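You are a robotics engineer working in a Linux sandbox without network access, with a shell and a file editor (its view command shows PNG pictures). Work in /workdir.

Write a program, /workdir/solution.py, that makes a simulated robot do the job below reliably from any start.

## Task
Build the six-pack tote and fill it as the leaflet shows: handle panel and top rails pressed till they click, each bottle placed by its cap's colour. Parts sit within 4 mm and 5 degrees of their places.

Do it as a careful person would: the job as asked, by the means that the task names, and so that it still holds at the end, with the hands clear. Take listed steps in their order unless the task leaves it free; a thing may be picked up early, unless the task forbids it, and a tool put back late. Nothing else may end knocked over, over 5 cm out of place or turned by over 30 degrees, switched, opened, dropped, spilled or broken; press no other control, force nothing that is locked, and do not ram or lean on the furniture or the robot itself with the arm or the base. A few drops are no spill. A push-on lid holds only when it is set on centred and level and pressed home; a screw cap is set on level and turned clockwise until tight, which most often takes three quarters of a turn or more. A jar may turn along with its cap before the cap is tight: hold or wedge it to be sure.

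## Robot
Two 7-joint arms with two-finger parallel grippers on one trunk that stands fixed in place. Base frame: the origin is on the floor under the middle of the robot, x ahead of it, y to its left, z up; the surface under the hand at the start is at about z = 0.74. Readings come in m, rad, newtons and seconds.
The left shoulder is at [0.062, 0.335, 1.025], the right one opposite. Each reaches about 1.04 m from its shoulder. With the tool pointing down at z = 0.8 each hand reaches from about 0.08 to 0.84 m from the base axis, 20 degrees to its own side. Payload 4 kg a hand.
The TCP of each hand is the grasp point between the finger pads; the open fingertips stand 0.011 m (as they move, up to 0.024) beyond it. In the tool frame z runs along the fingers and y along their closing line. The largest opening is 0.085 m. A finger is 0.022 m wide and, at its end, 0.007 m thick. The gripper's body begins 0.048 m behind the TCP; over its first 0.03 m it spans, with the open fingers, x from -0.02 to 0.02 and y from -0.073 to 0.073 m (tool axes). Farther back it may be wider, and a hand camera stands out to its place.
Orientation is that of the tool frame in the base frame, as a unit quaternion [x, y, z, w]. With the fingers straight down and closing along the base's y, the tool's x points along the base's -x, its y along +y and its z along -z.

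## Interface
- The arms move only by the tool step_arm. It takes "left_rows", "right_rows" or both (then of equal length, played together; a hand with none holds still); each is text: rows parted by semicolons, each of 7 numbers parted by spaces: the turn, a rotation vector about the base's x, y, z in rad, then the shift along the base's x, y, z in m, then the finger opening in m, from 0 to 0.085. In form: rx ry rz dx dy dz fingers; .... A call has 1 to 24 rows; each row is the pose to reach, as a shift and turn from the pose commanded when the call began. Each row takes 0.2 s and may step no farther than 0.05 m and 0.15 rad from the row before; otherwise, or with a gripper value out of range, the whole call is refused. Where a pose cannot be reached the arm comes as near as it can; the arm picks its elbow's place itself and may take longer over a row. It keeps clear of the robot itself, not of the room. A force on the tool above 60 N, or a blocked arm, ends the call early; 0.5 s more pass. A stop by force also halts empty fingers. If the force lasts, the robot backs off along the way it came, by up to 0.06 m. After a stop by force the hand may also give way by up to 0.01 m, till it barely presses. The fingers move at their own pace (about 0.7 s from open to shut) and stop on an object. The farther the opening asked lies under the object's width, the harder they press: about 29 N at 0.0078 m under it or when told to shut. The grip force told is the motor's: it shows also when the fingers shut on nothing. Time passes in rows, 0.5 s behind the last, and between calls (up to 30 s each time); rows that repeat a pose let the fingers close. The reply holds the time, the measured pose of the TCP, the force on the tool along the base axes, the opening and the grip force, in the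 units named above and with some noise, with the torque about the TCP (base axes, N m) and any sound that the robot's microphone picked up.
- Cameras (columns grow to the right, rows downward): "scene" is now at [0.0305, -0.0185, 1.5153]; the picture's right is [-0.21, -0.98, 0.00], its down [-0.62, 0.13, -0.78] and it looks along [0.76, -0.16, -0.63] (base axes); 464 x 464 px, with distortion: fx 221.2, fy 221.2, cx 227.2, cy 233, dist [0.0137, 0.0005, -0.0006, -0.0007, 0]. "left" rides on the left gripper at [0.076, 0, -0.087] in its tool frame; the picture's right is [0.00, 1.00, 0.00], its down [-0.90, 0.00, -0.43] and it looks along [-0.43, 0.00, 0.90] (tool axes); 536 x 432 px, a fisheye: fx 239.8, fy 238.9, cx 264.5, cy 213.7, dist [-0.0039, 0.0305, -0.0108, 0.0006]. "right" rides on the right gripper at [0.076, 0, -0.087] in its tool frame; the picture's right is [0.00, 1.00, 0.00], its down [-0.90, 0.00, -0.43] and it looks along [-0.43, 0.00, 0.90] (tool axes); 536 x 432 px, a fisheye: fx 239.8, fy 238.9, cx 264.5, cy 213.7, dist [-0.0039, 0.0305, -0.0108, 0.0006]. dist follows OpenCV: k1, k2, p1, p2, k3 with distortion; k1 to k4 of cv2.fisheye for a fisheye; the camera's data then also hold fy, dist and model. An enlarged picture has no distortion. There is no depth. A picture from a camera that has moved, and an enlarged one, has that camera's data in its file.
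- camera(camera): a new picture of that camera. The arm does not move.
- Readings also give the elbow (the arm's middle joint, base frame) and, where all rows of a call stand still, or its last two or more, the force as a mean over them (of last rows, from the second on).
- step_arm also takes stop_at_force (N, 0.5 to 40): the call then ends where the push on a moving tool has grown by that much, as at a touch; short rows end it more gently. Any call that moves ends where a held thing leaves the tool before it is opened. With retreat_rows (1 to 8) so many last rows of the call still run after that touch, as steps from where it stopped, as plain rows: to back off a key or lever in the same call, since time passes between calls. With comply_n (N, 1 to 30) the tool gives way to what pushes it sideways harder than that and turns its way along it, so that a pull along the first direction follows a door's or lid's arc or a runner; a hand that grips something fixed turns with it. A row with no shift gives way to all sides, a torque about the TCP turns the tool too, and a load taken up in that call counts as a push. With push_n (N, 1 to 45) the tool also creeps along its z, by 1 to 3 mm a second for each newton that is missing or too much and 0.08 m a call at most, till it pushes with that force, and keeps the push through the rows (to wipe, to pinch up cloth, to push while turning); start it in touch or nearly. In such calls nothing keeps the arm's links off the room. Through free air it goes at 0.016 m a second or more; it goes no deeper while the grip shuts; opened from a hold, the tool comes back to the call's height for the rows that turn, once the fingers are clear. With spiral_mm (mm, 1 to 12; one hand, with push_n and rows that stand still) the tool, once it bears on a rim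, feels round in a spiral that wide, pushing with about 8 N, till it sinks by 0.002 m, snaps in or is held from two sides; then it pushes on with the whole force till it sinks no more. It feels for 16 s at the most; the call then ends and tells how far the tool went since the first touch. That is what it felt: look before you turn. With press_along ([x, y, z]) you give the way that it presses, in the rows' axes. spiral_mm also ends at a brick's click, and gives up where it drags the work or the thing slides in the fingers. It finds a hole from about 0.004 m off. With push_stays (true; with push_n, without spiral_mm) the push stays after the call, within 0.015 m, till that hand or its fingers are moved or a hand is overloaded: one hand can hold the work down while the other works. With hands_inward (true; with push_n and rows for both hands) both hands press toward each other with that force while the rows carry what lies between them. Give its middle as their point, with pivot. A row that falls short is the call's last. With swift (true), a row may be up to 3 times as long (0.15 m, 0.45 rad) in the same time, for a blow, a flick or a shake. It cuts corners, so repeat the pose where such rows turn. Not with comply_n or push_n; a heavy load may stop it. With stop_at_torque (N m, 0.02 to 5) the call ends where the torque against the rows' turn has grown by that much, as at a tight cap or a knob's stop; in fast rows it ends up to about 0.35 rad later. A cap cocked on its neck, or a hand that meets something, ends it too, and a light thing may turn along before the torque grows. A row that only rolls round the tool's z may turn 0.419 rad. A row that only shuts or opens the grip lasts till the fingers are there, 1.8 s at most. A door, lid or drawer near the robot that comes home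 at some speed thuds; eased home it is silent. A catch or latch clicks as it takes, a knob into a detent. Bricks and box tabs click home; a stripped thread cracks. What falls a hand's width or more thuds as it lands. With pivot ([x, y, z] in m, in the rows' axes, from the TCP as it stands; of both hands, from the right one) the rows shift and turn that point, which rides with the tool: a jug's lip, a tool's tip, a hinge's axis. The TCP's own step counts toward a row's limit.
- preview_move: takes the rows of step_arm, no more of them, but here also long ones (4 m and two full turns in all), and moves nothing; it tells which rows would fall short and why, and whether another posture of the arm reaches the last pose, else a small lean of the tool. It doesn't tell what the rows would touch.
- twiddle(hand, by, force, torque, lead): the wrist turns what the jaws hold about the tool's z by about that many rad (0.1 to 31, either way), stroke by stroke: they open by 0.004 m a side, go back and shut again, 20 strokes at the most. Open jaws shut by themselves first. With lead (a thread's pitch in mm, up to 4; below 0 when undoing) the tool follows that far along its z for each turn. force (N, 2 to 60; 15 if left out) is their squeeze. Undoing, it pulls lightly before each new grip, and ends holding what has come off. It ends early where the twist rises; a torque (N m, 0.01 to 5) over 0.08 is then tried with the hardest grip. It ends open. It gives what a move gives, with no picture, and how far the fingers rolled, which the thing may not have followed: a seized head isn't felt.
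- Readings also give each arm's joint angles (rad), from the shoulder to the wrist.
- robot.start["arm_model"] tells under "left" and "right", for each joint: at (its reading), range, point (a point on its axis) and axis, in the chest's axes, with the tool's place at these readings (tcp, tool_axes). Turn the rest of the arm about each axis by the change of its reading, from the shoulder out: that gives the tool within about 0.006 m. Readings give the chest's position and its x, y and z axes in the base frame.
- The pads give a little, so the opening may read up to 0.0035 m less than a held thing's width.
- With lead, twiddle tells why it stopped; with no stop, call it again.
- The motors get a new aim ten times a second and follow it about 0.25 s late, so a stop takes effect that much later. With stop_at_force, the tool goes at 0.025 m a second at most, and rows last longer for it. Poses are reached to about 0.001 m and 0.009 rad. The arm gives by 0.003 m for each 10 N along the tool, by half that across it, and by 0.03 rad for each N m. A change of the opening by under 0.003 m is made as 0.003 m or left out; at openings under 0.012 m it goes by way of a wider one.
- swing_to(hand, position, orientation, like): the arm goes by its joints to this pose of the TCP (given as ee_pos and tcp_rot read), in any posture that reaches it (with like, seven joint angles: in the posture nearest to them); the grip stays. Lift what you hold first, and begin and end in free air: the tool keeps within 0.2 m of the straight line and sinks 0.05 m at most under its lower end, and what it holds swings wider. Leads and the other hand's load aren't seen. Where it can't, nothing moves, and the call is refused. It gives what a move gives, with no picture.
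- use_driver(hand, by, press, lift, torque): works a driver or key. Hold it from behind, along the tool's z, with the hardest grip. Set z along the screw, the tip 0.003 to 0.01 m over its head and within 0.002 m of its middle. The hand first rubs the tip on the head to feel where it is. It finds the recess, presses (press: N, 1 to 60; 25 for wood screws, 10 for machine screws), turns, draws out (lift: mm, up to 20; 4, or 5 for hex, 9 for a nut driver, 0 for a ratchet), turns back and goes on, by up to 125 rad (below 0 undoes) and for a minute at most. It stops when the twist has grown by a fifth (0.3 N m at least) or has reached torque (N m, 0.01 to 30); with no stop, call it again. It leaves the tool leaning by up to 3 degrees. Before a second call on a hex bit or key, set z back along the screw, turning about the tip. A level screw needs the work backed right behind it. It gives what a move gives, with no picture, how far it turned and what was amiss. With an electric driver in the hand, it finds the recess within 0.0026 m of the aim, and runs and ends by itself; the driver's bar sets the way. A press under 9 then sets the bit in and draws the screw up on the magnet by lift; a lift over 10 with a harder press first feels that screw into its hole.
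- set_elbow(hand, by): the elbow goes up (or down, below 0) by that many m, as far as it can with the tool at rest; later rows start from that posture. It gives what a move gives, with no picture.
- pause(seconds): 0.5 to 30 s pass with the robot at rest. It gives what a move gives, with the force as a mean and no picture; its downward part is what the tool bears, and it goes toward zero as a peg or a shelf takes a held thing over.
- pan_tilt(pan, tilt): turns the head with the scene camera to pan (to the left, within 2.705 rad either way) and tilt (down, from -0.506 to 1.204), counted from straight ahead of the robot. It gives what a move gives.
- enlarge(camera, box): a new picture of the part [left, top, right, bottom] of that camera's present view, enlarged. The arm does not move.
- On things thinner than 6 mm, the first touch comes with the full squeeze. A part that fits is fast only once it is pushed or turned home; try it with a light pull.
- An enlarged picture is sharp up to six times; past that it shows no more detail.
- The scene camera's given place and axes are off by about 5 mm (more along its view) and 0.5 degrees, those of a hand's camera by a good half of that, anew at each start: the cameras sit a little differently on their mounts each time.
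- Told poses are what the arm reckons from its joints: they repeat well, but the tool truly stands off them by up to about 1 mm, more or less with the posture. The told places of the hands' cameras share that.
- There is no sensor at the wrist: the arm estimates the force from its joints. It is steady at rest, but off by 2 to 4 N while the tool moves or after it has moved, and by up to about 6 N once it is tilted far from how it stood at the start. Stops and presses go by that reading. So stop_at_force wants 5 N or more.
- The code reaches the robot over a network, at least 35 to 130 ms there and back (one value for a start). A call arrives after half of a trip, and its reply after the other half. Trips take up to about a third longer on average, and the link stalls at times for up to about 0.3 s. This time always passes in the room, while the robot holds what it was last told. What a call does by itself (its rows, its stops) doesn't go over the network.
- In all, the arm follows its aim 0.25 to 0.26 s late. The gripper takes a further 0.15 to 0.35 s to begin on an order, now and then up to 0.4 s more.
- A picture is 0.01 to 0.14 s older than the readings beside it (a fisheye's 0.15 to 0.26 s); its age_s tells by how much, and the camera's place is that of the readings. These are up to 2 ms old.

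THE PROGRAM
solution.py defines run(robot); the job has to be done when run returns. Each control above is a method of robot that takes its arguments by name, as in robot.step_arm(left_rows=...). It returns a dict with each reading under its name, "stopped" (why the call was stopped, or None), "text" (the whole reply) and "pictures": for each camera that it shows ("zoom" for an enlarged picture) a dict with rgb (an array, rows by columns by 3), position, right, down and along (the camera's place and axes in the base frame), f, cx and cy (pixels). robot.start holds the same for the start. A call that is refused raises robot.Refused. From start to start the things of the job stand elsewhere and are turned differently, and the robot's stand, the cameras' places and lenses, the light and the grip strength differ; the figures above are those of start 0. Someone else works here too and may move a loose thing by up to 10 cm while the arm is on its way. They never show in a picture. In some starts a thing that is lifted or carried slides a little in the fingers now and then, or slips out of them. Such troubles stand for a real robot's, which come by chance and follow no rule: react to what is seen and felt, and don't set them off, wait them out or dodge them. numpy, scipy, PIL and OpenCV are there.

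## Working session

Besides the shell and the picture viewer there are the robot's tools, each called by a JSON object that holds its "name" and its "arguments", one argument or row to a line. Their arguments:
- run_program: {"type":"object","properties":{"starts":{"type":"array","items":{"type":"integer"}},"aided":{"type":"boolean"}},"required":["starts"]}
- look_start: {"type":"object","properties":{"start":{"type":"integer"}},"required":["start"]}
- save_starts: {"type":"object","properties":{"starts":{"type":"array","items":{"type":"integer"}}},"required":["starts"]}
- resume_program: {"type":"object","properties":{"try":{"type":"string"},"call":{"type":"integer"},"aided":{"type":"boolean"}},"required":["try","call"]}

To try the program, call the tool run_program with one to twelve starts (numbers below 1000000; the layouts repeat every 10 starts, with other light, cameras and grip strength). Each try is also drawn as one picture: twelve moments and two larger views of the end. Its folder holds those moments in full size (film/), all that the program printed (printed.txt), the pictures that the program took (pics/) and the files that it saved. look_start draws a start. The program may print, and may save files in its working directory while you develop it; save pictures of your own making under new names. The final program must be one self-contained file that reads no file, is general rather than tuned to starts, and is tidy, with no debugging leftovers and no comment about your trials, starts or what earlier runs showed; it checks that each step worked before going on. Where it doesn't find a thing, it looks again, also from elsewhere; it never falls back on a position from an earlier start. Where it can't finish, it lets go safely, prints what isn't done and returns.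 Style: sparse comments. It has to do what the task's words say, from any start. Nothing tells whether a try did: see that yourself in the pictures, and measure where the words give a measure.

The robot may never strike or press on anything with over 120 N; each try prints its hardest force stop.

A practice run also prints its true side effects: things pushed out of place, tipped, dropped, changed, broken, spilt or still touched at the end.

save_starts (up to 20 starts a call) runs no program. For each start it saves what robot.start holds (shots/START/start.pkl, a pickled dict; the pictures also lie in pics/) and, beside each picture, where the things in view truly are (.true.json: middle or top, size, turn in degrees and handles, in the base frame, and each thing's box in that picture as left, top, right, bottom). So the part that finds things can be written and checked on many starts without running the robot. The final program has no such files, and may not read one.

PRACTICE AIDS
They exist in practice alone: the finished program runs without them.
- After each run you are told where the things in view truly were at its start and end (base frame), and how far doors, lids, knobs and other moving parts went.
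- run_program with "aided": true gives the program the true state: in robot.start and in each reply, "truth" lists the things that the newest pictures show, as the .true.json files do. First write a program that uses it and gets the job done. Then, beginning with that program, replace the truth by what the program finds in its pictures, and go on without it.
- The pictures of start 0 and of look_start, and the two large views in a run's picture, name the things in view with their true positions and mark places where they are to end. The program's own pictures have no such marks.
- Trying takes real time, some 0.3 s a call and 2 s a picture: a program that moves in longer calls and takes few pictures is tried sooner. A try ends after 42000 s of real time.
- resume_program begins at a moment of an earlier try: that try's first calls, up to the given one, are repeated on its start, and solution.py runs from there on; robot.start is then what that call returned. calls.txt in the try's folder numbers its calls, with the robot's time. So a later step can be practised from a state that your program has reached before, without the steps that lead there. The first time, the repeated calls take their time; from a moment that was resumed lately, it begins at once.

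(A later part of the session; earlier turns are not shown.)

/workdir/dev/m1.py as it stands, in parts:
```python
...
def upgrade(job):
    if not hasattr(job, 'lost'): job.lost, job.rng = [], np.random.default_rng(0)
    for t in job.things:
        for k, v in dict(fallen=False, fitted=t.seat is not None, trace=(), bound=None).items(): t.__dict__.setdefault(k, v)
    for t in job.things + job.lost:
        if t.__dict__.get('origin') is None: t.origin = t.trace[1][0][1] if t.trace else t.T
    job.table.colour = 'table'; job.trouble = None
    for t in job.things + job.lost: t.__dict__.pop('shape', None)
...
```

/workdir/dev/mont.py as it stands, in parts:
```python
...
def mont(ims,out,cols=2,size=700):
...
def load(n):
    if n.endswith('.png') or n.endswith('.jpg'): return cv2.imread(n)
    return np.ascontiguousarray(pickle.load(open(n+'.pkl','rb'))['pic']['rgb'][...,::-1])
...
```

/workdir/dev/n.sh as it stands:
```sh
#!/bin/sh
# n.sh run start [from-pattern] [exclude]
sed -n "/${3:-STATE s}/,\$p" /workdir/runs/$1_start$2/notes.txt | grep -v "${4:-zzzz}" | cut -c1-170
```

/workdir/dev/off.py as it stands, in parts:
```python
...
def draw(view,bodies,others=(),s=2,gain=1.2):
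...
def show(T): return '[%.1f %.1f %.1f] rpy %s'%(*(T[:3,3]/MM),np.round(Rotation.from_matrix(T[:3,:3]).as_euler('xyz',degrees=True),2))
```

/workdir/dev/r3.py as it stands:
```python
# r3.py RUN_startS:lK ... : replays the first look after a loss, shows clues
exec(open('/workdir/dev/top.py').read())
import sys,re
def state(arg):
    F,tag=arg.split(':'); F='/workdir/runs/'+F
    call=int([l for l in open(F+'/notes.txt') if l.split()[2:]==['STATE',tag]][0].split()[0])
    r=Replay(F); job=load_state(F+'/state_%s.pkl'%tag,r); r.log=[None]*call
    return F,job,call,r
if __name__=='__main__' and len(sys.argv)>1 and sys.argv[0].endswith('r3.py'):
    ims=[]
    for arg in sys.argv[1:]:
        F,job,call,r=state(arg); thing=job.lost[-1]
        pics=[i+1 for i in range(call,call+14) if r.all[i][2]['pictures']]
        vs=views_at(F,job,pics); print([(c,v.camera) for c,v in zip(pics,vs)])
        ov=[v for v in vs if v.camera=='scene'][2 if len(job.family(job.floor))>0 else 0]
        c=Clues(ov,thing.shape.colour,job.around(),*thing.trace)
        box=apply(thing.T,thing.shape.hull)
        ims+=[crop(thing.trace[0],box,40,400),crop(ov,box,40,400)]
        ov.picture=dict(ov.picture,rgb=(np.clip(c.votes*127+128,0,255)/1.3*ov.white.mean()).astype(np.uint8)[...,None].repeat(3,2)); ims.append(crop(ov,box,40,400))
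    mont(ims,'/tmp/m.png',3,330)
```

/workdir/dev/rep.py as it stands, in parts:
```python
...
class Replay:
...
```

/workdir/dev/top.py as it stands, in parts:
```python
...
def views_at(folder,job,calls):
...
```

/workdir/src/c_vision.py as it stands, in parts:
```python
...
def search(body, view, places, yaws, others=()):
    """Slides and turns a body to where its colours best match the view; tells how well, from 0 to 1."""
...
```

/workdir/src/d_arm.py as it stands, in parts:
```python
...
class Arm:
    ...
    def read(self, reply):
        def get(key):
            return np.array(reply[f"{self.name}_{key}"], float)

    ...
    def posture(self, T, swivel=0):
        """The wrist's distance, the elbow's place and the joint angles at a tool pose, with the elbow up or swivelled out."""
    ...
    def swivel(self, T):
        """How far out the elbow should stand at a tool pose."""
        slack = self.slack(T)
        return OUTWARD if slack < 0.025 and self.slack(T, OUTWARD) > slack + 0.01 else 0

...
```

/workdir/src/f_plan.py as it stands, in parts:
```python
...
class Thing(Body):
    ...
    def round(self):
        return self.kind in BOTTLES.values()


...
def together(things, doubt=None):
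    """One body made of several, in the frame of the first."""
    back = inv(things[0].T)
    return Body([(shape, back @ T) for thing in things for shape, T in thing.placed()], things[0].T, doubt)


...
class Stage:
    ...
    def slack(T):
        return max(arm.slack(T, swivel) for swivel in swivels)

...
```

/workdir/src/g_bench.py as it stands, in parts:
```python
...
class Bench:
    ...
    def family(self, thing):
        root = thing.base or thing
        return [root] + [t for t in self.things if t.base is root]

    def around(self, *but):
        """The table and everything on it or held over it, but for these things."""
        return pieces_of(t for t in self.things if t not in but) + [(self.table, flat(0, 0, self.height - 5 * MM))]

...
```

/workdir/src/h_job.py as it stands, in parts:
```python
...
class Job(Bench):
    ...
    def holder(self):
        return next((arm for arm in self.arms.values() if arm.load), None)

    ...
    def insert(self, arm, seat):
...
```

```bash
cd /workdir && cat > /tmp/j.py <<'EOF'
exec(open('/workdir/dev/rep.py').read())
def joints(run,h,a,b):
    r=Replay('/workdir/runs/'+run); arm=Arm(r,h)
    for i in range(a,b):
        n,k,rep=r.all[i-1]
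        if h+'_ee_pos' in rep and (h+'_rows' in k or k.get('hand')==h):
            arm.read(rep); d,e,q=arm.posture(arm.T)
            print(i,n[:5],show(arm.T),'q',np.round(arm.q,2),'model',np.round(q,2),'d %.3f de %.3f sl %.3f'%(d,np.linalg.norm(e-arm.elbow),arm.slack(arm.T)),'sw',arm.swivel(arm.T))
    return r
if __name__=='__main__':
    r=joints(sys.argv[1],sys.argv[2],int(sys.argv[3]),int(sys.argv[4]))
    if len(sys.argv)>5: print(np.round(r.start['arm_model'][sys.argv[2]]['range'],2).tolist())
EOF
python3 /tmp/j.py 024_start30 left 816 830 1; python3 /tmp/j.py 024_start32 left 764 772;  python3 /tmp/j.py 024_start71 right 352 376
```

```text
816 step_ [399.9 599.5 1149.7] rpy [-179.94  -19.81   34.84] q [ 1.06 -0.05  1.73  1.58  0.03  1.21  0.07] model [-0.68  0.02  0.    1.56 -0.02  1.21  0.08] d 0.528 de 0.010 sl 0.111 sw 0
817 step_ [696.9 335.3 998.5] rpy [179.61 -39.87 -29.2 ] q [ 2.22 -0.78  1.96  1.62  0.61  0.58  0.21] model [-0.21  0.5   0.    1.6  -0.79  0.65  1.27] d 0.519 de 0.190 sl 0.052 sw 0
818 set_e [696.9 335.4 998.7] rpy [179.61 -39.87 -29.2 ] q [ 2.52 -0.55  2.61  1.61 -0.35  0.54  0.99] model [-0.21  0.5   0.    1.6  -0.79  0.65  1.27] d 0.519 de 0.066 sl 0.052 sw 0
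821 step_ [694.5 334.2 993.8] rpy [179.48 -39.9  -29.15] q [ 2.52 -0.55  2.6   1.62 -0.35  0.52  1.  ] model [-0.21  0.5   0.    1.61 -0.81  0.64  1.29] d 0.515 de 0.067 sl 0.050 sw 0
822 step_ [694.8 334.5 953.7] rpy [179.55 -39.84 -29.03] q [ 2.5  -0.62  2.56  1.68 -0.34  0.41  1.03] model [-0.21  0.56  0.    1.67 -0.93  0.56  1.44] d 0.500 de 0.082 sl 0.039 sw 0
823 step_ [694.8 334.6 953.7] rpy [179.46 -40.01 -29.03] q [ 2.5  -0.62  2.56  1.68 -0.34  0.41  1.03] model [-0.21  0.56 -0.    1.67 -0.94  0.56  1.45] d 0.500 de 0.083 sl 0.039 sw 0
824 step_ [694.5 334.3 983.6] rpy [179.55 -39.84 -29.03] q [ 2.52 -0.57  2.6   1.64 -0.36  0.5   1.01] model [-0.21  0.51  0.    1.63 -0.83  0.61  1.32] d 0.510 de 0.070 sl 0.047 sw 0
825 step_ [674.4 -4.4 995.4] rpy [178.82 -39.96 -21.4 ] q [ 3.06 -0.78  2.08  1.52  1.31  0.77 -1.03] model [ 0.55  0.57  0.    1.49  0.23  0.4  -0.35] d 0.545 de 0.166 sl 0.015 sw 40
826 step_ [674.4 -4.2 1091.6] rpy [178.79 -39.85 -21.39] q [ 3.03 -0.72  1.94  1.34  1.14  0.97 -0.81] model [ 0.54  0.49 -0.    1.3   0.14  0.67 -0.24] d 0.589 de 0.163 sl 0.055 sw 0
827 set_e [674.4 -4.2 1092.0] rpy [178.95 -39.94 -21.45] q [ 3.05 -0.7   2.01  1.34  1.08  0.93 -0.78] model [ 0.55  0.49 -0.    1.3   0.15  0.67 -0.25] d 0.588 de 0.150 sl 0.055 sw 0
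828 step_ [672.9 -27.2 1092.6] rpy [178.94 -40.16 -20.96] q [ 3.06 -0.92  1.63  1.3   1.46  1.23 -0.92] model [ 0.59  0.51 -0.    1.26  0.2   0.69 -0.33] d 0.597 de 0.227 sl 0.058 sw 0
829 step_ [672.7 -27.3 1092.6] rpy [178.94 -40.16 -20.96] q [ 3.06 -0.92  1.63  1.3   1.46  1.23 -0.92] model [ 0.59  0.51  0.    1.26  0.2   0.69 -0.33] d 0.597 de 0.227 sl 0.058 sw 0
[[-3.05, 3.05], [-2.2, 2.2], [-3.05, 3.05], [0.03, 2.53], [-3.05, 3.05], [-2.04, 2.04], [-3.05, 3.05]]
764 step_ [760.4 382.4 937.8] rpy [179.68 -34.89 -15.07] q [ 2.62 -0.74  2.61  1.43  0.15  0.49  0.37] model [-0.18  0.69  0.    1.41 -0.51  0.54  0.81] d 0.565 de 0.077 sl 0.036 sw 0
765 step_ [760.3 382.3 937.8] rpy [179.68 -34.89 -15.07] q [ 2.62 -0.74  2.62  1.43  0.16  0.49  0.37] model [-0.18  0.69 -0.    1.41 -0.51  0.54  0.81] d 0.564 de 0.077 sl 0.036 sw 0
766 step_ [760.3 381.0 966.9] rpy [179.64 -34.9  -14.94] q [ 2.61 -0.71  2.59  1.38  0.16  0.56  0.35] model [-0.17  0.65 -0.    1.37 -0.45  0.6   0.74] d 0.573 de 0.075 sl 0.045 sw 0
767 step_ [701.1 49.0 979.8] rpy [179.18 -34.85  -8.88] q [ 3.06 -0.84  2.08  1.41  1.28  0.95 -1.1 ] model [ 0.5   0.63 -0.    1.38  0.33  0.58 -0.57] d 0.572 de 0.166 sl 0.042 sw 0
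768 set_e [701.3 48.7 979.1] rpy [179.35 -34.84  -9.06] q [ 3.06 -0.84  2.09  1.42  1.28  0.95 -1.09] model [ 0.5   0.63 -0.    1.37  0.34  0.58 -0.57] d 0.573 de 0.165 sl 0.042 sw 0
769 step_ [701.3 49.0 1075.1] rpy [179.35 -34.84  -9.06] q [ 3.06 -0.77  1.98  1.22  1.16  1.14 -0.9 ] model [ 0.5   0.56 -0.    1.18  0.25  0.83 -0.45] d 0.614 de 0.155 sl 0.080 sw 0
770 set_e [701.5 49.2 1074.7] rpy [179.35 -34.84  -9.06] q [ 3.06 -0.77  1.98  1.22  1.16  1.13 -0.9 ] model [ 0.5   0.56 -0.    1.18  0.25  0.83 -0.45] d 0.614 de 0.156 sl 0.080 sw 0
771 step_ [699.0 32.6 1075.6] rpy [179.57 -34.68  -8.64] q [ 3.06 -0.98  1.59  1.19  1.52  1.43 -1.  ] model [ 0.53  0.58 -0.    1.14  0.27  0.86 -0.5 ] d 0.621 de 0.226 sl 0.085 sw 0
352 step_ [400.2 -600.3 1150.2] rpy [179.87 -19.97 -34.86] q [ 1.05 -0.04  1.74  1.58  0.01  1.21  0.08] model [-0.68  0.03 -0.    1.56 -0.02  1.21  0.07] d 0.528 de 0.005 sl 0.111 sw 0
353 step_ [624.0 -353.8 827.8] rpy [179.95   0.36  19.92] q [ 2.61 -1.    2.2   1.38  0.83  1.18 -0.15] model [-0.03  0.81  0.    1.36  0.    0.98  0.38] d 0.576 de 0.164 sl 0.102 sw 0
354 set_e [623.1 -353.6 828.3] rpy [179.91   0.13  19.81] q [ 2.92 -0.82  2.88  1.37  0.23  0.98  0.26] model [-0.03  0.81  0.    1.37  0.    0.97  0.38] d 0.574 de 0.036 sl 0.100 sw 0
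357 step_ [622.6 -354.2 822.5] rpy [179.28  -0.11  19.92] q [ 2.89 -0.83  2.83  1.39  0.29  0.96  0.22] model [-0.03  0.81 -0.    1.38  0.01  0.94  0.37] d 0.570 de 0.046 sl 0.096 sw 0
358 step_ [622.9 -354.4 783.2] rpy [179.3    0.01  19.92] q [ 2.76 -0.94  2.58  1.42  0.57  0.94  0.01] model [-0.03  0.87 -0.    1.41  0.01  0.86  0.37] d 0.565 de 0.097 sl 0.084 sw 0
359 step_ [623.0 -354.2 783.2] rpy [179.3    0.01  19.92] q [ 2.76 -0.94  2.58  1.42  0.57  0.94  0.01] model [-0.03  0.87  0.    1.41  0.01  0.86  0.37] d 0.565 de 0.096 sl 0.084 sw 0
360 step_ [623.1 -354.6 813.6] rpy [179.28  -0.11  19.81] q [ 2.72 -0.92  2.49  1.4   0.61  1.02 -0.01] model [-0.03  0.82  0.    1.39  0.01  0.92  0.37] d 0.569 de 0.110 sl 0.093 sw 0
361 step_ [623.0 -354.3 837.1] rpy [179.3    0.01  19.92] q [ 2.71 -0.89  2.47  1.38  0.6   1.07 -0.  ] model [-0.03  0.79 -0.    1.37  0.01  0.98  0.37] d 0.574 de 0.109 sl 0.102 sw 0
362 set_e [623.0 -354.0 837.1] rpy [179.28  -0.11  19.92] q [ 2.98 -0.8   2.99  1.37  0.14  0.98  0.32] model [-0.03  0.79 -0.    1.37  0.01  0.98  0.37] d 0.574 de 0.018 sl 0.101 sw 0
363 step_ [631.9 -326.1 837.1] rpy [179.25  -0.16  29.66] q [ 2.94 -0.83  2.82  1.34  0.29  1.01  0.34] model [0.02 0.81 0.   1.33 0.01 0.99 0.49] d 0.581 de 0.046 sl 0.104 sw 0
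364 step_ [631.9 -326.2 957.4] rpy [179.45   0.15  29.8 ] q [ 2.78 -0.78  2.43  1.16  0.5   1.37  0.22] model [ 0.02  0.69 -0.    1.15  0.01  1.3   0.5 ] d 0.620 de 0.092 sl 0.097 sw 0
365 set_e [632.1 -325.9 957.0] rpy [179.45   0.15  29.8 ] q [ 2.92 -0.71  2.74  1.16  0.28  1.31  0.37] model [ 0.02  0.69 -0.    1.15  0.01  1.3   0.5 ] d 0.620 de 0.045 sl 0.098 sw 0
366 step_ [688.2 -159.0 956.5] rpy [179.76  -0.08  90.16] q [ 3.06 -1.18  1.67  0.72  1.24  1.79  0.92] model [ 0.27  0.92  0.    0.69 -0.    1.53  1.3 ] d 0.694 de 0.150 sl 0.031 sw 0
367 step_ [693.6 -146.8 910.2] rpy [179.82  -0.48  95.27] q [ 3.06 -1.24  1.69  0.77  1.25  1.72  0.97] model [ 0.29  0.97 -0.    0.74 -0.01  1.43  1.38] d 0.687 de 0.161 sl 0.038 sw 0
368 set_e [693.6 -146.7 910.3] rpy [179.82  -0.48  95.27] q [ 3.06 -1.24  1.69  0.77  1.25  1.72  0.97] model [ 0.29  0.97  0.    0.74 -0.01  1.43  1.38] d 0.687 de 0.161 sl 0.038 sw 0
374 step_ [692.2 -146.9 910.0] rpy [179.84   0.01  95.27] q [ 3.06 -1.25  1.66  0.77  1.28  1.73  0.96] model [ 0.29  0.97 -0.    0.74  0.    1.43  1.37] d 0.686 de 0.164 sl 0.039 sw 0
375 step_ [692.3 -149.1 909.6] rpy [179.45   0.43  94.78] q [ 3.06 -1.25  1.67  0.79  1.28  1.72  0.94] model [ 0.29  0.96 -0.    0.76  0.01  1.41  1.36] d 0.684 de 0.168 sl 0.041 sw 0
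```

```bash
cd /workdir && cat > /tmp/j2.py <<'EOF'
import pickle,numpy as np,collections
np.set_printoptions(precision=2,suppress=True,linewidth=200)
for s in (30,71,74):
    d=pickle.load(open('/workdir/runs/024_start%d/log.pkl'%s,'rb')); q={h:np.array(d['start'][h+'_joint angles']) for h in ('left','right')}; out=[]; n=0
    for i,(name,k,r) in enumerate(d['log']):
        if 'left_ee_pos' not in r: continue
        for h in q:
            new=np.array(r[h+'_joint angles'])
            if name=='swing_to' and k['hand']==h:
                n+=1
                if n<7 or np.abs(new-q[h]).max()>.3: out.append('%d %s swing %s -> %s'%(i+1,h[0],q[h][:3],new[:3]))
            elif abs(new[2])>1.2>=abs(q[h][2]): out.append('%d %s winds %s -> %s at %s'%(i+1,h[0],q[h][:3],new[:3],np.round(r[h+'_ee_pos'],2)))
            q[h]=new
    print(s,n,'swings'); print('\n'.join(out[:22]))
EOF
python3 /tmp/j2.py; python3 - <<'EOF'
import sys; sys.path.insert(0,'/workdir/dev'); from mont import *
import glob
mont([cv2.imread(sorted(glob.glob('/workdir/runs/024_start%d/pics/00*_scene.png'%s))[-1]) for s in (30,71,32,73,74,75,56,77)],'/tmp/m.png',4,300)
EOF
```

```text
30 11 swings
2 l swing [-0.21  0.13 -0.33] -> [-0.49  0.03  0.21]
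3 r winds [0.53 0.53 1.09] -> [1.07 0.18 1.22] at [ 0.42 -0.3   1.15]
4 r swing [1.07 0.18 1.22] -> [-0.48  0.03  0.22]
13 l winds [ 0.86  1.04 -0.32] -> [ 0.21  1.28 -1.33] at [ 0.66 -0.1   0.91]
22 r winds [0.81 0.67 0.19] -> [-0.31  1.19 -1.31] at [ 0.72 -0.27  0.98]
152 l winds [0.87 0.07 0.66] -> [0.53 0.03 1.29] at [0.4  0.6  1.15]
154 l swing [0.54 0.02 1.29] -> [-0.37  0.03  0.34]
280 l winds [0.82 0.03 0.42] -> [0.53 0.02 1.28] at [0.4  0.6  1.15]
282 l swing [0.54 0.02 1.28] -> [-0.56  0.03  0.14]
295 l winds [ 0.46  0.22 -0.14] -> [ 0.15  1.07 -1.3 ] at [ 0.62 -0.18  1.12]
512 l winds [0.31 0.01 1.02] -> [ 1.66 -0.47  1.64] at [0.51 0.28 1.04]
547 l swing [ 1.4  -0.01  2.13] -> [ 1.13 -0.03  1.82]
551 l swing [ 1.13 -0.04  1.82] -> [ 1.09 -0.06  1.75]
598 l winds [0.88 0.59 0.53] -> [ 1.05 -0.24  1.47] at [0.4  0.6  1.15]
600 l swing [ 1.   -0.17  1.51] -> [-0.64  0.04  0.07]
602 r winds [-0.27  0.97 -0.19] -> [0.56 0.45 1.91] at [ 0.4  -0.6   1.15]
605 r swing [0.64 0.03 1.4 ] -> [-0.44  0.03  0.27]
731 l winds [-0.09  0.01  0.62] -> [ 2.39 -1.11  2.05] at [0.56 0.08 0.93]
789 l swing [ 1.6  -0.02  2.33] -> [ 1.08 -0.03  1.77]
71 4 swings
2 l swing [-0.5   0.16 -0.7 ] -> [-0.74  0.04 -0.04]
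4 r swing [0.95 0.14 1.05] -> [-0.61  0.03  0.09]
15 l winds [ 0.8   0.95 -0.33] -> [ 0.16  1.27 -1.27] at [ 0.68 -0.07  0.91]
25 r winds [0.78 0.74 0.1 ] -> [-0.25  1.2  -1.32] at [ 0.72 -0.23  0.97]
303 r winds [0.18 0.02 0.9 ] -> [ 1.93 -0.79  1.95] at [ 0.55 -0.3   0.93]
334 r swing [ 1.77 -0.02  2.51] -> [ 1.09 -0.04  1.78]
349 r swing [ 1.41 -0.02  2.15] -> [ 1.05 -0.04  1.74]
74 9 swings
2 l swing [0.14 0.11 0.08] -> [-0.48  0.03  0.22]
4 r swing [-0.87  0.54 -1.67] -> [-0.8   0.04 -0.11]
15 l winds [ 0.92  1.08 -0.04] -> [ 0.2   1.28 -1.28] at [ 0.67 -0.08  0.91]
26 r winds [0.67 0.75 0.05] -> [-0.3   1.2  -1.33] at [ 0.72 -0.26  0.97]
172 l swing [-0.2   0.02  0.52] -> [-0.3   0.51 -1.43]
301 l swing [0.24 0.02 0.96] -> [-0.36  0.59 -1.34]
309 l winds [-0.26  0.72 -1.19] -> [-0.32  0.84 -1.25] at [0.62 0.02 0.98]
673 l winds [0.26 0.01 0.99] -> [ 2.87 -1.12  1.92] at [ 0.55 -0.14  0.97]
697 l winds [ 1.29 -0.61  1.2 ] -> [ 0.99 -0.15  1.53] at [0.4  0.6  1.15]
699 l swing [ 0.99 -0.15  1.53] -> [-0.64  0.04  0.05]
909 l winds [ 0.68 -0.04  0.05] -> [0.53 0.02 1.28] at [0.4  0.6  1.15]
910 l swing [0.53 0.02 1.28] -> [-0.62  0.03  0.07]
1004 r winds [ 1.02  0.76 -0.2 ] -> [ 1.11 -0.32  1.42] at [ 0.4  -0.6   1.15]
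1006 r swing [ 1.01 -0.14  1.56] -> [-0.63  0.03  0.07]
1021 l winds [0.01 0.5  0.15] -> [1.48 0.93 1.25] at [ 0.58 -0.25  1.21]
1053 l winds [1.04 0.02 0.4 ] -> [ 1.08 -0.3   1.43] at [0.4  0.6  1.15]
```

View /tmp/m.png

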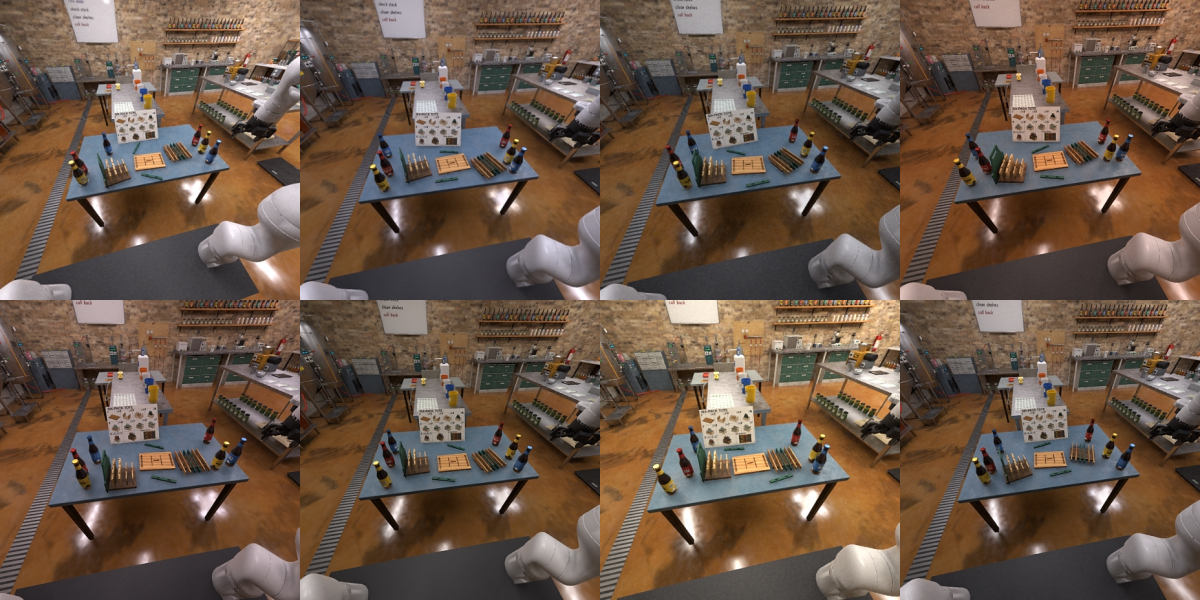

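```bash
cd /workdir && dev/n.sh 024 77 "STATE 15" "TEXT" | head -22; dev/n.sh 024 79 "STATE 15" "TEXT" | head -22; cat > /tmp/s.py <<'EOF'
exec(open('/workdir/dev/r3.py').read())
ims=[]
for arg in sys.argv[1:]:
    F,job,call,r=state(arg); upgrade(job)
    pics=[i+1 for i in range(call-12,call) if r.all[i][2]['pictures']][-4:-1]
    held=job.holder.load
    for v in views_at(F,job,pics):
        ims.append(draw(v,[held,together(job.family(job.floor))],job.around(held,*job.family(job.floor)),1,1.2/v.white.mean()))
mont(ims,'/tmp/m.png',3,500)
EOF
python3 /tmp/s.py 024_start77:e5 024_start79:e3
```

```text
 900 1469 STATE 15
 903 1479 PLAN blue-capped bottle right -0.15 [580.1 -661.7 936.2|-179.97 -28.02 -15.09] [640.0 -211.3 952.9|-179.91 -28.19 -65.02]
 907 1485 approach blue-capped bottle 0.88 0.88 [-0.35  1.29  0.06 -0.   -0.02 -0.  ]
 910 1490 took 31.10 42.10 [-0.27 -0.24  0.06  0.19  0.07  0.  ]
 916 1503 watch 21.89 [505.3 -175.2 937.7|180.00 -65.00 -20.00]
 921 1511 sight 0.80 896 0.31 145 [-0.51 -0.04  0.07  0.04  0.01 -0.1 ] [ 0.36 -0.5   0.06  1.    0.57 -0.  ]
 923 1518 STATE e6
 923 1518 AGAIN the blue-capped bottle is not seen over the tote
 924 1519 watch 20.98 [504.3 -176.5 938.1|180.00 -65.00 -20.00]
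 928 1525 sight 0.80 890 0.30 147 [ 1.33  0.04 -0.06  0.02  0.02 -0.13] [ 0.52 -0.58 -0.2   1.17 -0.12  0.  ]
 930 1531 STATE e7
 930 1531 AGAIN the blue-capped bottle is not seen over the tote
 931 1533 watch 20.66 [512.1 -173.8 938.4|180.00 -65.00 -20.00]
 935 1540 sight 0.80 864 0.30 141 [ 0.98  0.72 -0.11  0.01  0.02 -0.1 ] [-0.01 -0.92 -0.    0.06  0.78 -0.  ]
 937 1546 STATE e8
 937 1546 AGAIN the blue-capped bottle is not seen over the tote
 938 1547 watch 20.58 [509.1 -173.9 937.9|180.00 -65.00 -20.00]
 942 1554 sight 0.81 889 0.32 146 [ 1.55  0.85 -0.04  0.    0.02 -0.06] [-1.04 -0.08 -0.29 -0.59 -0.27 -0.  ]
 944 1560 STATE e9
 944 1560 AGAIN the blue-capped bottle is not seen over the tote
 944 1560 Traceback (most recent call last):
  File "solution.py", line 2671, in run
 954 1470 STATE 15
 959 1481 PLAN blue-capped bottle right -0.12 [584.3 -629.5 935.6|-179.97 -28.00 -59.70] [664.7 -204.7 951.5|-179.93 -28.09 -60.69]
 964 1488 approach blue-capped bottle 0.87 0.87 [ 1.63  1.93  0.17  0.01 -0.03 -0.  ]
 967 1493 took 30.80 39.80 [ 0.26  0.17  0.25  0.   -0.11 -0.29]
 972 1505 watch 23.29 [534.8 -151.2 931.3|180.00 -65.00 -20.00]
 977 1513 sight 0.75 999 0.31 144 [ 0.31 -0.56 -0.    0.02  0.03  0.23] [-1.12 -0.77  1.34  0.52  0.26  0.  ]
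 979 1519 STATE e3
 979 1519 AGAIN the blue-capped bottle is not seen over the tote
 980 1520 watch 23.87 [538.7 -155.5 931.1|180.00 -65.00 -20.00]
 985 1528 sight 0.75 968 0.30 142 [ 0.18 -0.34 -0.07  0.01  0.02  0.05] [ 0.32 -2.03  0.99  0.04 -0.31  0.  ]
 987 1534 STATE e4
 987 1534 AGAIN the blue-capped bottle is not seen over the tote
 988 1535 watch 22.35 [538.2 -156.0 931.2|180.00 -65.00 -20.00]
 993 1543 sight 0.75 959 0.30 142 [ 0.19 -0.11 -0.09  0.01  0.02  0.11] [ 0.09 -1.71  0.76  0.16 -0.34  0.  ]
 997 1556 STATE e5
 997 1556 AGAIN the blue-capped bottle is not seen over the tote
 998 1557 watch 22.63 [539.0 -152.0 931.9|180.00 -65.00 -20.00]
1003 1567 sight 0.75 990 0.33 143 [ 0.59 -0.17 -0.08  0.    0.02  0.06] [ 0.48 -1.66  1.44  0.13 -0.28  0.  ]
1007 1586 STATE e6
1007 1586 AGAIN the blue-capped bottle is not seen over the tote
1007 1586 Traceback (most recent call last):
  File "solution.py", line 2671, in run
```

View /tmp/m.png

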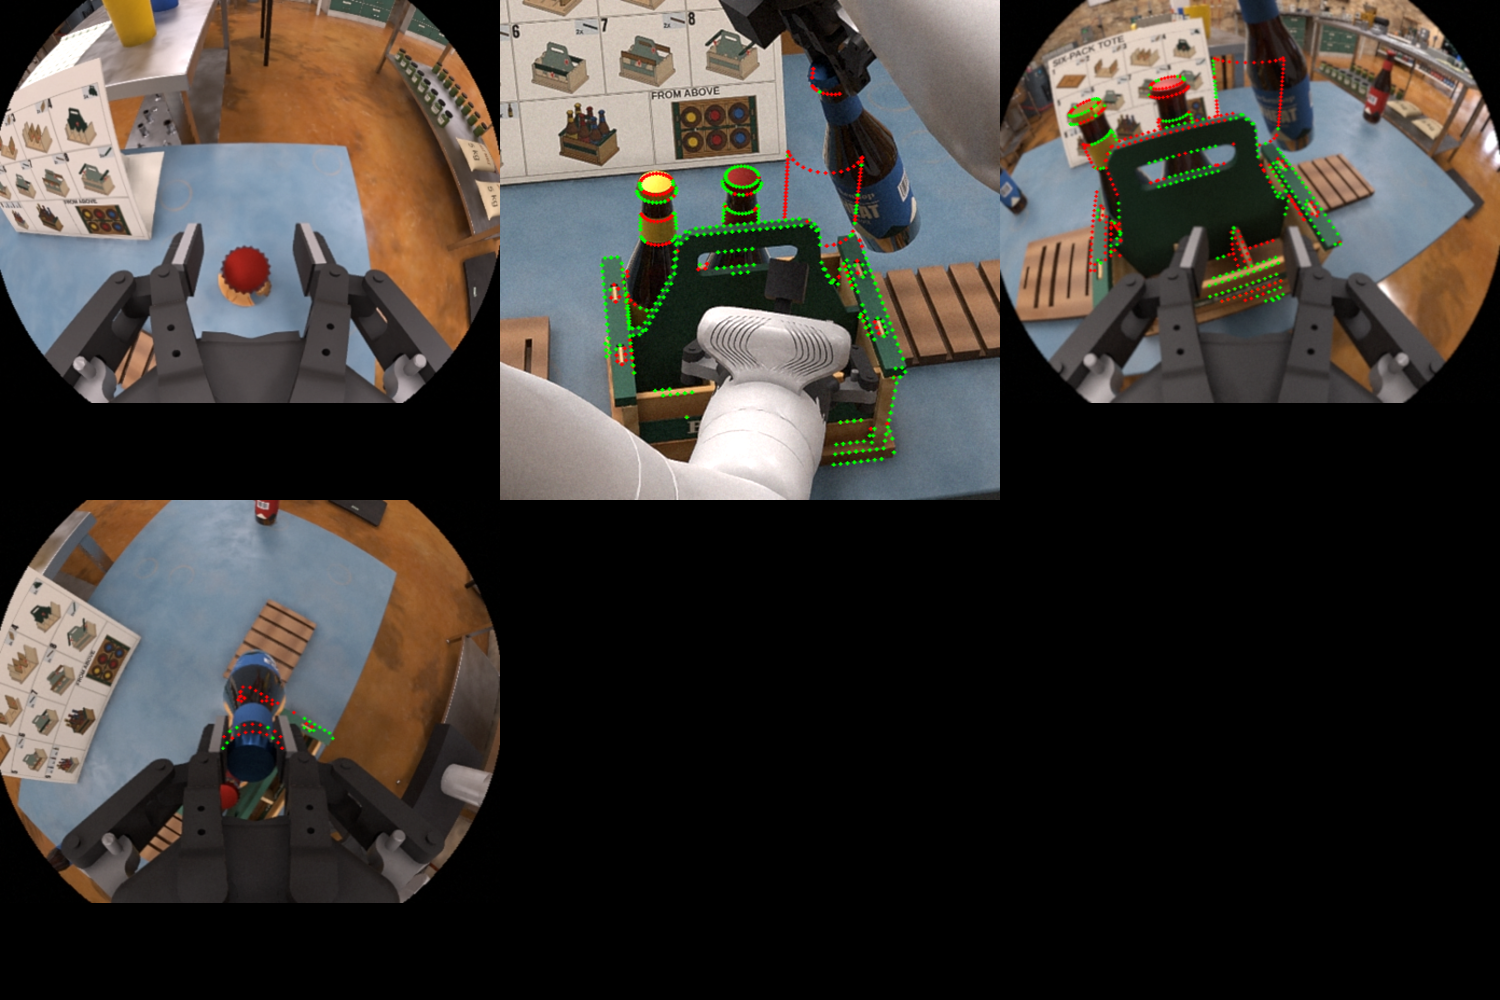

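```bash
cd /workdir && python3 - <<'EOF'
import glob,re
import numpy as np
rows=[]
for f in sorted(glob.glob('runs/024_*/notes.txt')+glob.glob('runs/019_*/notes.txt')):
    L=open(f).read().splitlines()
    for i,l in enumerate(L):
        m=re.search(r'PLAN (\w+)-capped bottle (\w+) (\S+) \[(\S+) (\S+) (\S+)\|(\S+) (\S+) (\S+)\] \[.*\|\S+ \S+ (\S+)\]',l)
        if m:
            took=next((x for x in L[i:i+12] if ' took ' in x),None); s=next((x for x in L[i:i+25] if ' sight ' in x),None)
            if took and s:
                v=re.findall(r'\[(.*?)\]',s)[1].split(); t=took.split()
                rows.append((round(-float(m[8])),round(float(m[6])-739.8),float(t[3]),float(t[4]),float(s.split()[5]),round(float(np.hypot(float(v[3]),float(v[4]))),1),f[5:16],m[2][0]))
for r in sorted(rows): print(*r,end=' | ' if sorted(rows).index(r)%2==0 else '\n')
EOF
```

```text
28 196 30.8 37.9 0.92 0.7 024_start74 r | 28 196 30.8 38.1 0.87 0.7 024_start74 r
28 196 30.8 39.8 0.31 0.6 024_start79 r | 28 196 30.8 40.1 0.93 0.4 024_start79 r
28 196 30.8 41.6 0.89 0.6 019_start36 r | 28 196 30.9 42.8 0.92 0.2 024_start56 r
28 196 31.1 41.5 0.94 0.8 024_start77 r | 28 196 31.1 42.1 0.31 1.2 024_start77 r
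28 196 31.2 31.6 0.95 0.5 024_start61 r | 28 196 31.2 31.8 0.89 0.9 024_start61 r
28 196 31.2 35.7 0.87 0.8 024_start38 r | 28 196 31.2 35.8 0.9 1.1 024_start38 r
28 196 31.2 36.8 0.91 1.1 024_start33 r | 28 196 31.2 37.0 0.91 0.4 024_start33 l
28 196 31.2 37.8 0.92 0.4 019_start31 r | 28 196 31.2 37.9 0.93 0.7 019_start31 r
28 196 31.3 41.4 0.82 0.2 019_start36 r | 28 196 31.3 42.8 0.82 0.2 024_start56 r
28 196 31.4 30.5 0.9 0.8 024_start75 r | 28 196 31.4 31.3 0.87 0.4 024_start75 r
28 196 31.5 36.5 0.87 0.5 024_start33 r | 28 197 30.7 40.1 0.84 0.8 019_start34 r
28 197 30.7 41.1 0.88 0.5 019_start34 r | 28 197 30.8 43.7 0.88 0.7 024_start73 l
28 197 30.8 44.2 0.93 0.5 024_start73 r | 28 197 31.2 43.4 0.86 0.1 024_start73 r
35 197 30.4 41.6 0.9 0.3 019_start36 l | 35 197 30.7 30.6 0.91 0.6 024_start75 l
35 197 30.7 31.0 0.9 0.7 024_start75 l | 35 197 30.8 37.8 0.92 0.3 024_start74 l
35 197 31.2 39.8 0.87 0.7 024_start79 l | 35 198 30.9 42.5 0.91 0.3 024_start56 l
40 214 28.7 40.9 0.86 0.1 019_start34 l | 40 214 28.7 41.7 0.88 0.3 019_start36 r
40 214 28.8 32.0 0.88 0.1 024_start61 l | 40 214 28.8 37.3 0.84 0.3 024_start74 l
40 214 29.1 36.4 0.84 0.2 024_start33 r | 40 214 29.2 43.0 0.9 0.3 024_start56 r
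40 214 29.2 44.0 0.88 0.2 024_start73 r | 40 214 29.3 36.1 0.88 0.5 024_start38 r
40 214 29.3 38.5 0.92 0.4 019_start31 l | 42 196 30.4 37.6 0.87 0.3 019_start31 r
42 196 30.8 31.7 0.91 1.0 024_start61 r | 50 195 29.9 37.7 0.87 0.5 019_start31 l
50 195 29.9 42.5 0.89 0.3 019_start36 l | 50 195 30.0 31.9 0.92 0.3 024_start61 l
50 195 30.3 36.9 0.93 0.5 024_start33 l | 50 195 30.4 30.8 0.91 0.4 024_start75 r
50 195 30.4 35.7 0.92 0.3 024_start38 l | 50 195 30.4 36.2 0.89 1.4 024_start38 l
50 195 30.4 37.5 0.93 1.3 024_start74 r | 50 196 29.9 43.2 0.89 0.6 024_start56 l
50 196 30.0 43.9 0.94 1.1 024_start73 l | 50 214 28.3 41.3 0.87 0.2 024_start77 r
60 196 29.9 37.5 0.85 0.4 019_start31 l | 60 196 29.9 37.5 0.85 0.4 019_start31 l | 60 196 29.9 37.5 0.85 0.4 019_start31 l | 60 196 29.9 41.8 0.82 0.5 024_start56 l
60 196 29.9 42.1 0.86 0.9 019_start36 l | 60 196 30.0 31.5 0.88 0.3 024_start61 l
60 196 30.0 36.0 0.85 1.3 024_start38 l | 60 196 30.0 36.2 0.85 0.6 024_start33 l
60 196 30.0 37.8 0.82 0.6 024_start74 l | 60 196 30.1 31.0 0.83 0.8 024_start75 l
60 197 30.0 43.8 0.87 0.8 024_start73 l | 
```

```bash
cd /workdir && cat > /tmp/w.py <<'EOF'
import pickle,sys,numpy as np
np.set_printoptions(precision=1,suppress=True,linewidth=200)
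d=pickle.load(open('/workdir/runs/%s/log.pkl'%sys.argv[1],'rb')); h=sys.argv[2]
for i in range(int(sys.argv[3]),int(sys.argv[4])):
    n,k,r=d['log'][i-1]
    if h+'_ee_pos' in r and (h+'_rows' in k or k.get('hand')==h): print(i,n[:5],'%.1f'%r['t'],np.array(r[h+'_ee_pos'])*1000,'F',np.array(r[h+'_ft_force']),'M',np.round(r[h+'_ft_torque'],2).tolist(),'w %.1f'%(r[h+'_gripper_width']*1000),r[h+'_grasp_force'],(r['stopped'] or '')[:50],[l for l in r['text'].splitlines() if 'sound' in l.lower()])
EOF
python3 /tmp/w.py 024_start77 right 908 918; python3 /tmp/w.py 024_start79 right 965 974;  python3 /tmp/w.py 024_start77 right 812 826; dev/n.sh 024 77 "STATE 13" | head -12; python3 /tmp/j.py 024_start77 right 815 826
```

```text
908 step_ 1486.1 [ 579.5 -659.7  976.3] F [ 1.1 -2.4  0.3] M [0.28, 0.06, 0.16] w 52.9 0.0  []
909 step_ 1488.5 [ 579.3 -660.4  936. ] F [ 1.1  0.3 -0.6] M [-0.2, -0.03, -0.04] w 52.9 0.2  []
910 step_ 1490.1 [ 579.5 -660.1  936.1] F [ 1.6  0.2 -1.4] M [-0.17, -0.05, 0.06] w 31.1 42.1  []
911 step_ 1492.5 [ 580.1 -660.6  966.6] F [ 0.5 -0.7 -7.4] M [-0.06, -0.18, -0.01] w 29.1 42.2  []
912 step_ 1497.0 [ 635.1 -314.   989.7] F [ 1.5 -0.5 -6.6] M [-0.14, -0.04, -0.14] w 29.1 41.8  []
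913 set_e 1498.7 [ 634.6 -314.1  989.7] F [ 1.8 -0.9 -6.9] M [-0.09, 0.12, -0.12] w 29.1 41.6  []
914 step_ 1500.2 [ 635.3 -313.7 1073.8] F [ 0.9 -0.4 -8.5] M [-0.18, 0.1, -0.04] w 29.1 41.9  []
915 step_ 1501.8 [ 650.7 -211.3 1082.3] F [-0.1 -1.1 -3.7] M [-0.22, 0.07, 0.06] w 29.1 42.0  []
916 step_ 1502.6 [ 650.9 -212.1 1082.4] F [ 0.7 -0.7 -2.2] M [-0.31, -0.03, 0.05] w 29.1 41.7  []
965 step_ 1489.1 [ 586.4 -627.8  975.5] F [ 1.4 -0.5 -0.6] M [-0.17, 0.23, 0.16] w 53.0 0.1  []
966 step_ 1491.5 [ 586.1 -627.8  935.6] F [ 1.2  0.7 -2.1] M [-0.28, 0.04, 0.14] w 53.0 0.0  []
967 step_ 1493.0 [ 585.8 -628.   935.7] F [ 0.8  0.6 -2. ] M [-0.25, -0.02, 0.14] w 30.8 39.8  []
968 step_ 1495.3 [ 585.9 -628.1  966.6] F [-0.6  0.7  0.6] M [-0.31, 0.05, -0.06] w 28.5 40.2  []
969 step_ 1499.8 [ 655.1 -307.3  964.6] F [ 0.8 -0.9 -1.2] M [0.05, 0.09, 0.07] w 28.5 39.7  []
970 step_ 1502.2 [ 655.8 -307.1 1085.9] F [ 2.  -0.6 -8.8] M [-0.14, 0.3, -0.05] w 28.5 39.6  []
971 step_ 1503.7 [ 676.3 -206.5 1086.2] F [ 0.5 -3.3 -4.1] M [-0.76, 0.38, -0.12] w 28.5 39.6  []
972 step_ 1504.7 [ 677.1 -205.6 1080.8] F [ 0.1 -2.2 -2.6] M [-0.64, 0.17, 0.02] w 28.5 39.4  []
812 step_ 1328.6 [ 399.6 -600.4 1149.6] F [ 0.5 -0.3 -1.7] M [-0.09, -0.17, -0.02] w 53.5 0.1  []
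813 step_ 1332.5 [ 940.8 -551.7  999.2] F [-0.7 -0.2 -1.9] M [-0.13, -0.4, 0.13] w 53.5 0.1  []
816 step_ 1333.8 [ 939.2 -550.5  994.4] F [ 1.2  0.2 -1.3] M [-0.19, -0.18, 0.04] w 53.5 0.1  []
817 step_ 1336.9 [ 938.6 -550.9  955.1] F [ 0.  -0.1 -0.8] M [-0.07, -0.18, 0.08] w 53.5 0.0  []
818 step_ 1338.7 [ 938.7 -550.9  954.7] F [ 0.2  0.4 -0.9] M [-0.13, -0.21, 0.06] w 28.3 41.3  []
819 step_ 1340.3 [ 937.6 -550.4  963.4] F [-0.8  0.6 -6.4] M [-0.17, -0.42, 0.0] w 28.3 41.9  []
820 step_ 1342.8 [ 927.7 -549.5  970.5] F [-0.8  0.  -7.7] M [-0.08, -0.57, 0.15] w 28.3 41.6 stopped in row 4 (right hand): the arm was blocked []
821 step_ 1345.2 [ 905.6 -548.6  960. ] F [ 0.8  0.9 -8.1] M [-0.05, -0.42, 0.04] w 28.8 42.4 stopped in row 3 (right hand): the arm was blocked []
822 step_ 1347.3 [ 886.9 -549.9 1025.1] F [-0.2  0.3 -1.4] M [-0.14, 0.08, 0.04] w 28.8 42.1  []
823 step_ 1348.5 [ 886.5 -549.5 1016.4] F [ 0.   0.2 -5.5] M [-0.2, -0.03, -0.12] w 28.8 41.2  []
824 step_ 1352.2 [ 735.3 -282.4 1030. ] F [-0.1  1.  -6. ] M [-0.14, -0.18, 0.01] w 28.8 42.0  []
825 step_ 1353.4 [ 735.8 -283.1 1090.4] F [ 0.6 -0.1 -7.6] M [-0.12, -0.16, 0.07] w 28.3 42.1  []
 807 1318 STATE 13
 811 1325 PLAN red-capped bottle right 0.76 [940.6 -551.4 954.2|-179.97 -50.01 -0.10] [645.5 -142.1 970.0|179.83 -50.09 -20.02]
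 815 1332 approach red-capped bottle 0.82 0.82 [-1.01  1.23  0.07  0.01 -0.01 -0.  ]
 818 1339 took 28.30 41.30 [-0.21  0.69 -0.98 -0.05 -0.12  0.14]
 820 1343 STOP in row 4 (right hand): the arm was blocked; the commanded pose is n
 820 1343 TEXT stops so far: 1
 820 1343 STATE e3
 820 1343 AGAIN the right arm did not arrive: stopped in row 4 (right hand): the arm was blocked; the commanded pose is now the measured one
 821 1345 STOP in row 3 (right hand): the arm was blocked; the commanded pose is n
 821 1345 TEXT stops so far: 2
 821 1345 STATE e4
 821 1345 AGAIN the right arm did not arrive: stopped in row 3 (right hand): the arm was blocked; the commanded pose is now the measured one
816 step_ [939.2 -550.5 994.4] rpy [-179.69  -49.8    -0.4 ] q [-0.38  1.07 -0.16  0.62 -0.22  0.64  0.47] model [-0.34  1.05 -0.    0.66 -0.43  0.64  0.57] d 0.697 de 0.025 sl 0.028 sw 0
817 step_ [938.6 -550.9 955.1] rpy [-179.69  -49.8    -0.4 ] q [-0.39  1.09 -0.19  0.7  -0.22  0.54  0.51] model [-0.34  1.07 -0.    0.73 -0.5   0.56  0.65] d 0.688 de 0.029 sl 0.037 sw 0
818 step_ [938.7 -550.9 954.7] rpy [-179.85  -49.9    -0.32] q [-0.39  1.09 -0.19  0.7  -0.22  0.54  0.51] model [-0.34  1.07 -0.    0.73 -0.5   0.55  0.65] d 0.688 de 0.030 sl 0.037 sw 0
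819 step_ [937.6 -550.4 963.4] rpy [-179.08  -48.56   -0.92] q [-0.38  1.1  -0.17  0.65 -0.22  0.61  0.48] model [-0.34  1.07 -0.    0.68 -0.45  0.62  0.59] d 0.694 de 0.027 sl 0.031 sw 0
820 step_ [927.7 -549.5 970.5] rpy [-177.38  -45.51   -2.09] q [-0.38  1.09 -0.15  0.59 -0.21  0.73  0.44] model [-0.34  1.07  0.    0.62 -0.4   0.73  0.52] d 0.701 de 0.024 sl 0.024 sw 0
821 step_ [905.6 -548.6 960.0] rpy [-175.9   -41.65   -3.03] q [-0.39  1.07 -0.15  0.63 -0.2   0.78  0.43] model [-0.35  1.05  0.    0.66 -0.38  0.78  0.51] d 0.696 de 0.024 sl 0.029 sw 0
822 step_ [886.9 -549.9 1025.1] rpy [-176.27  -42.75   -2.94] q [-0.4   0.96 -0.15  0.66 -0.2   0.84  0.42] model [-0.36  0.94 -0.    0.69 -0.37  0.84  0.49] d 0.693 de 0.024 sl 0.032 sw 0
823 step_ [886.5 -549.5 1016.4] rpy [-176.15  -42.27   -2.96] q [-0.4   0.97 -0.15  0.67 -0.2   0.83  0.42] model [-0.36  0.95 -0.    0.7  -0.37  0.83  0.49] d 0.692 de 0.024 sl 0.033 sw 0
824 step_ [735.3 -282.4 1030.0] rpy [-178.57  -47.28  -14.42] q [ 0.61  0.52  0.62  1.64  0.    0.28 -0.43] model [ 0.21  0.46 -0.    1.65  0.9   0.4  -1.18] d 0.506 de 0.077 sl 0.014 sw 40
825 step_ [735.8 -283.1 1090.4] rpy [-178.16  -47.45  -14.73] q [ 0.62  0.45  0.62  1.54  0.02  0.44 -0.41] model [ 0.2   0.4   0.    1.54  0.65  0.51 -0.91] d 0.534 de 0.068 sl 0.032 sw 0
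```

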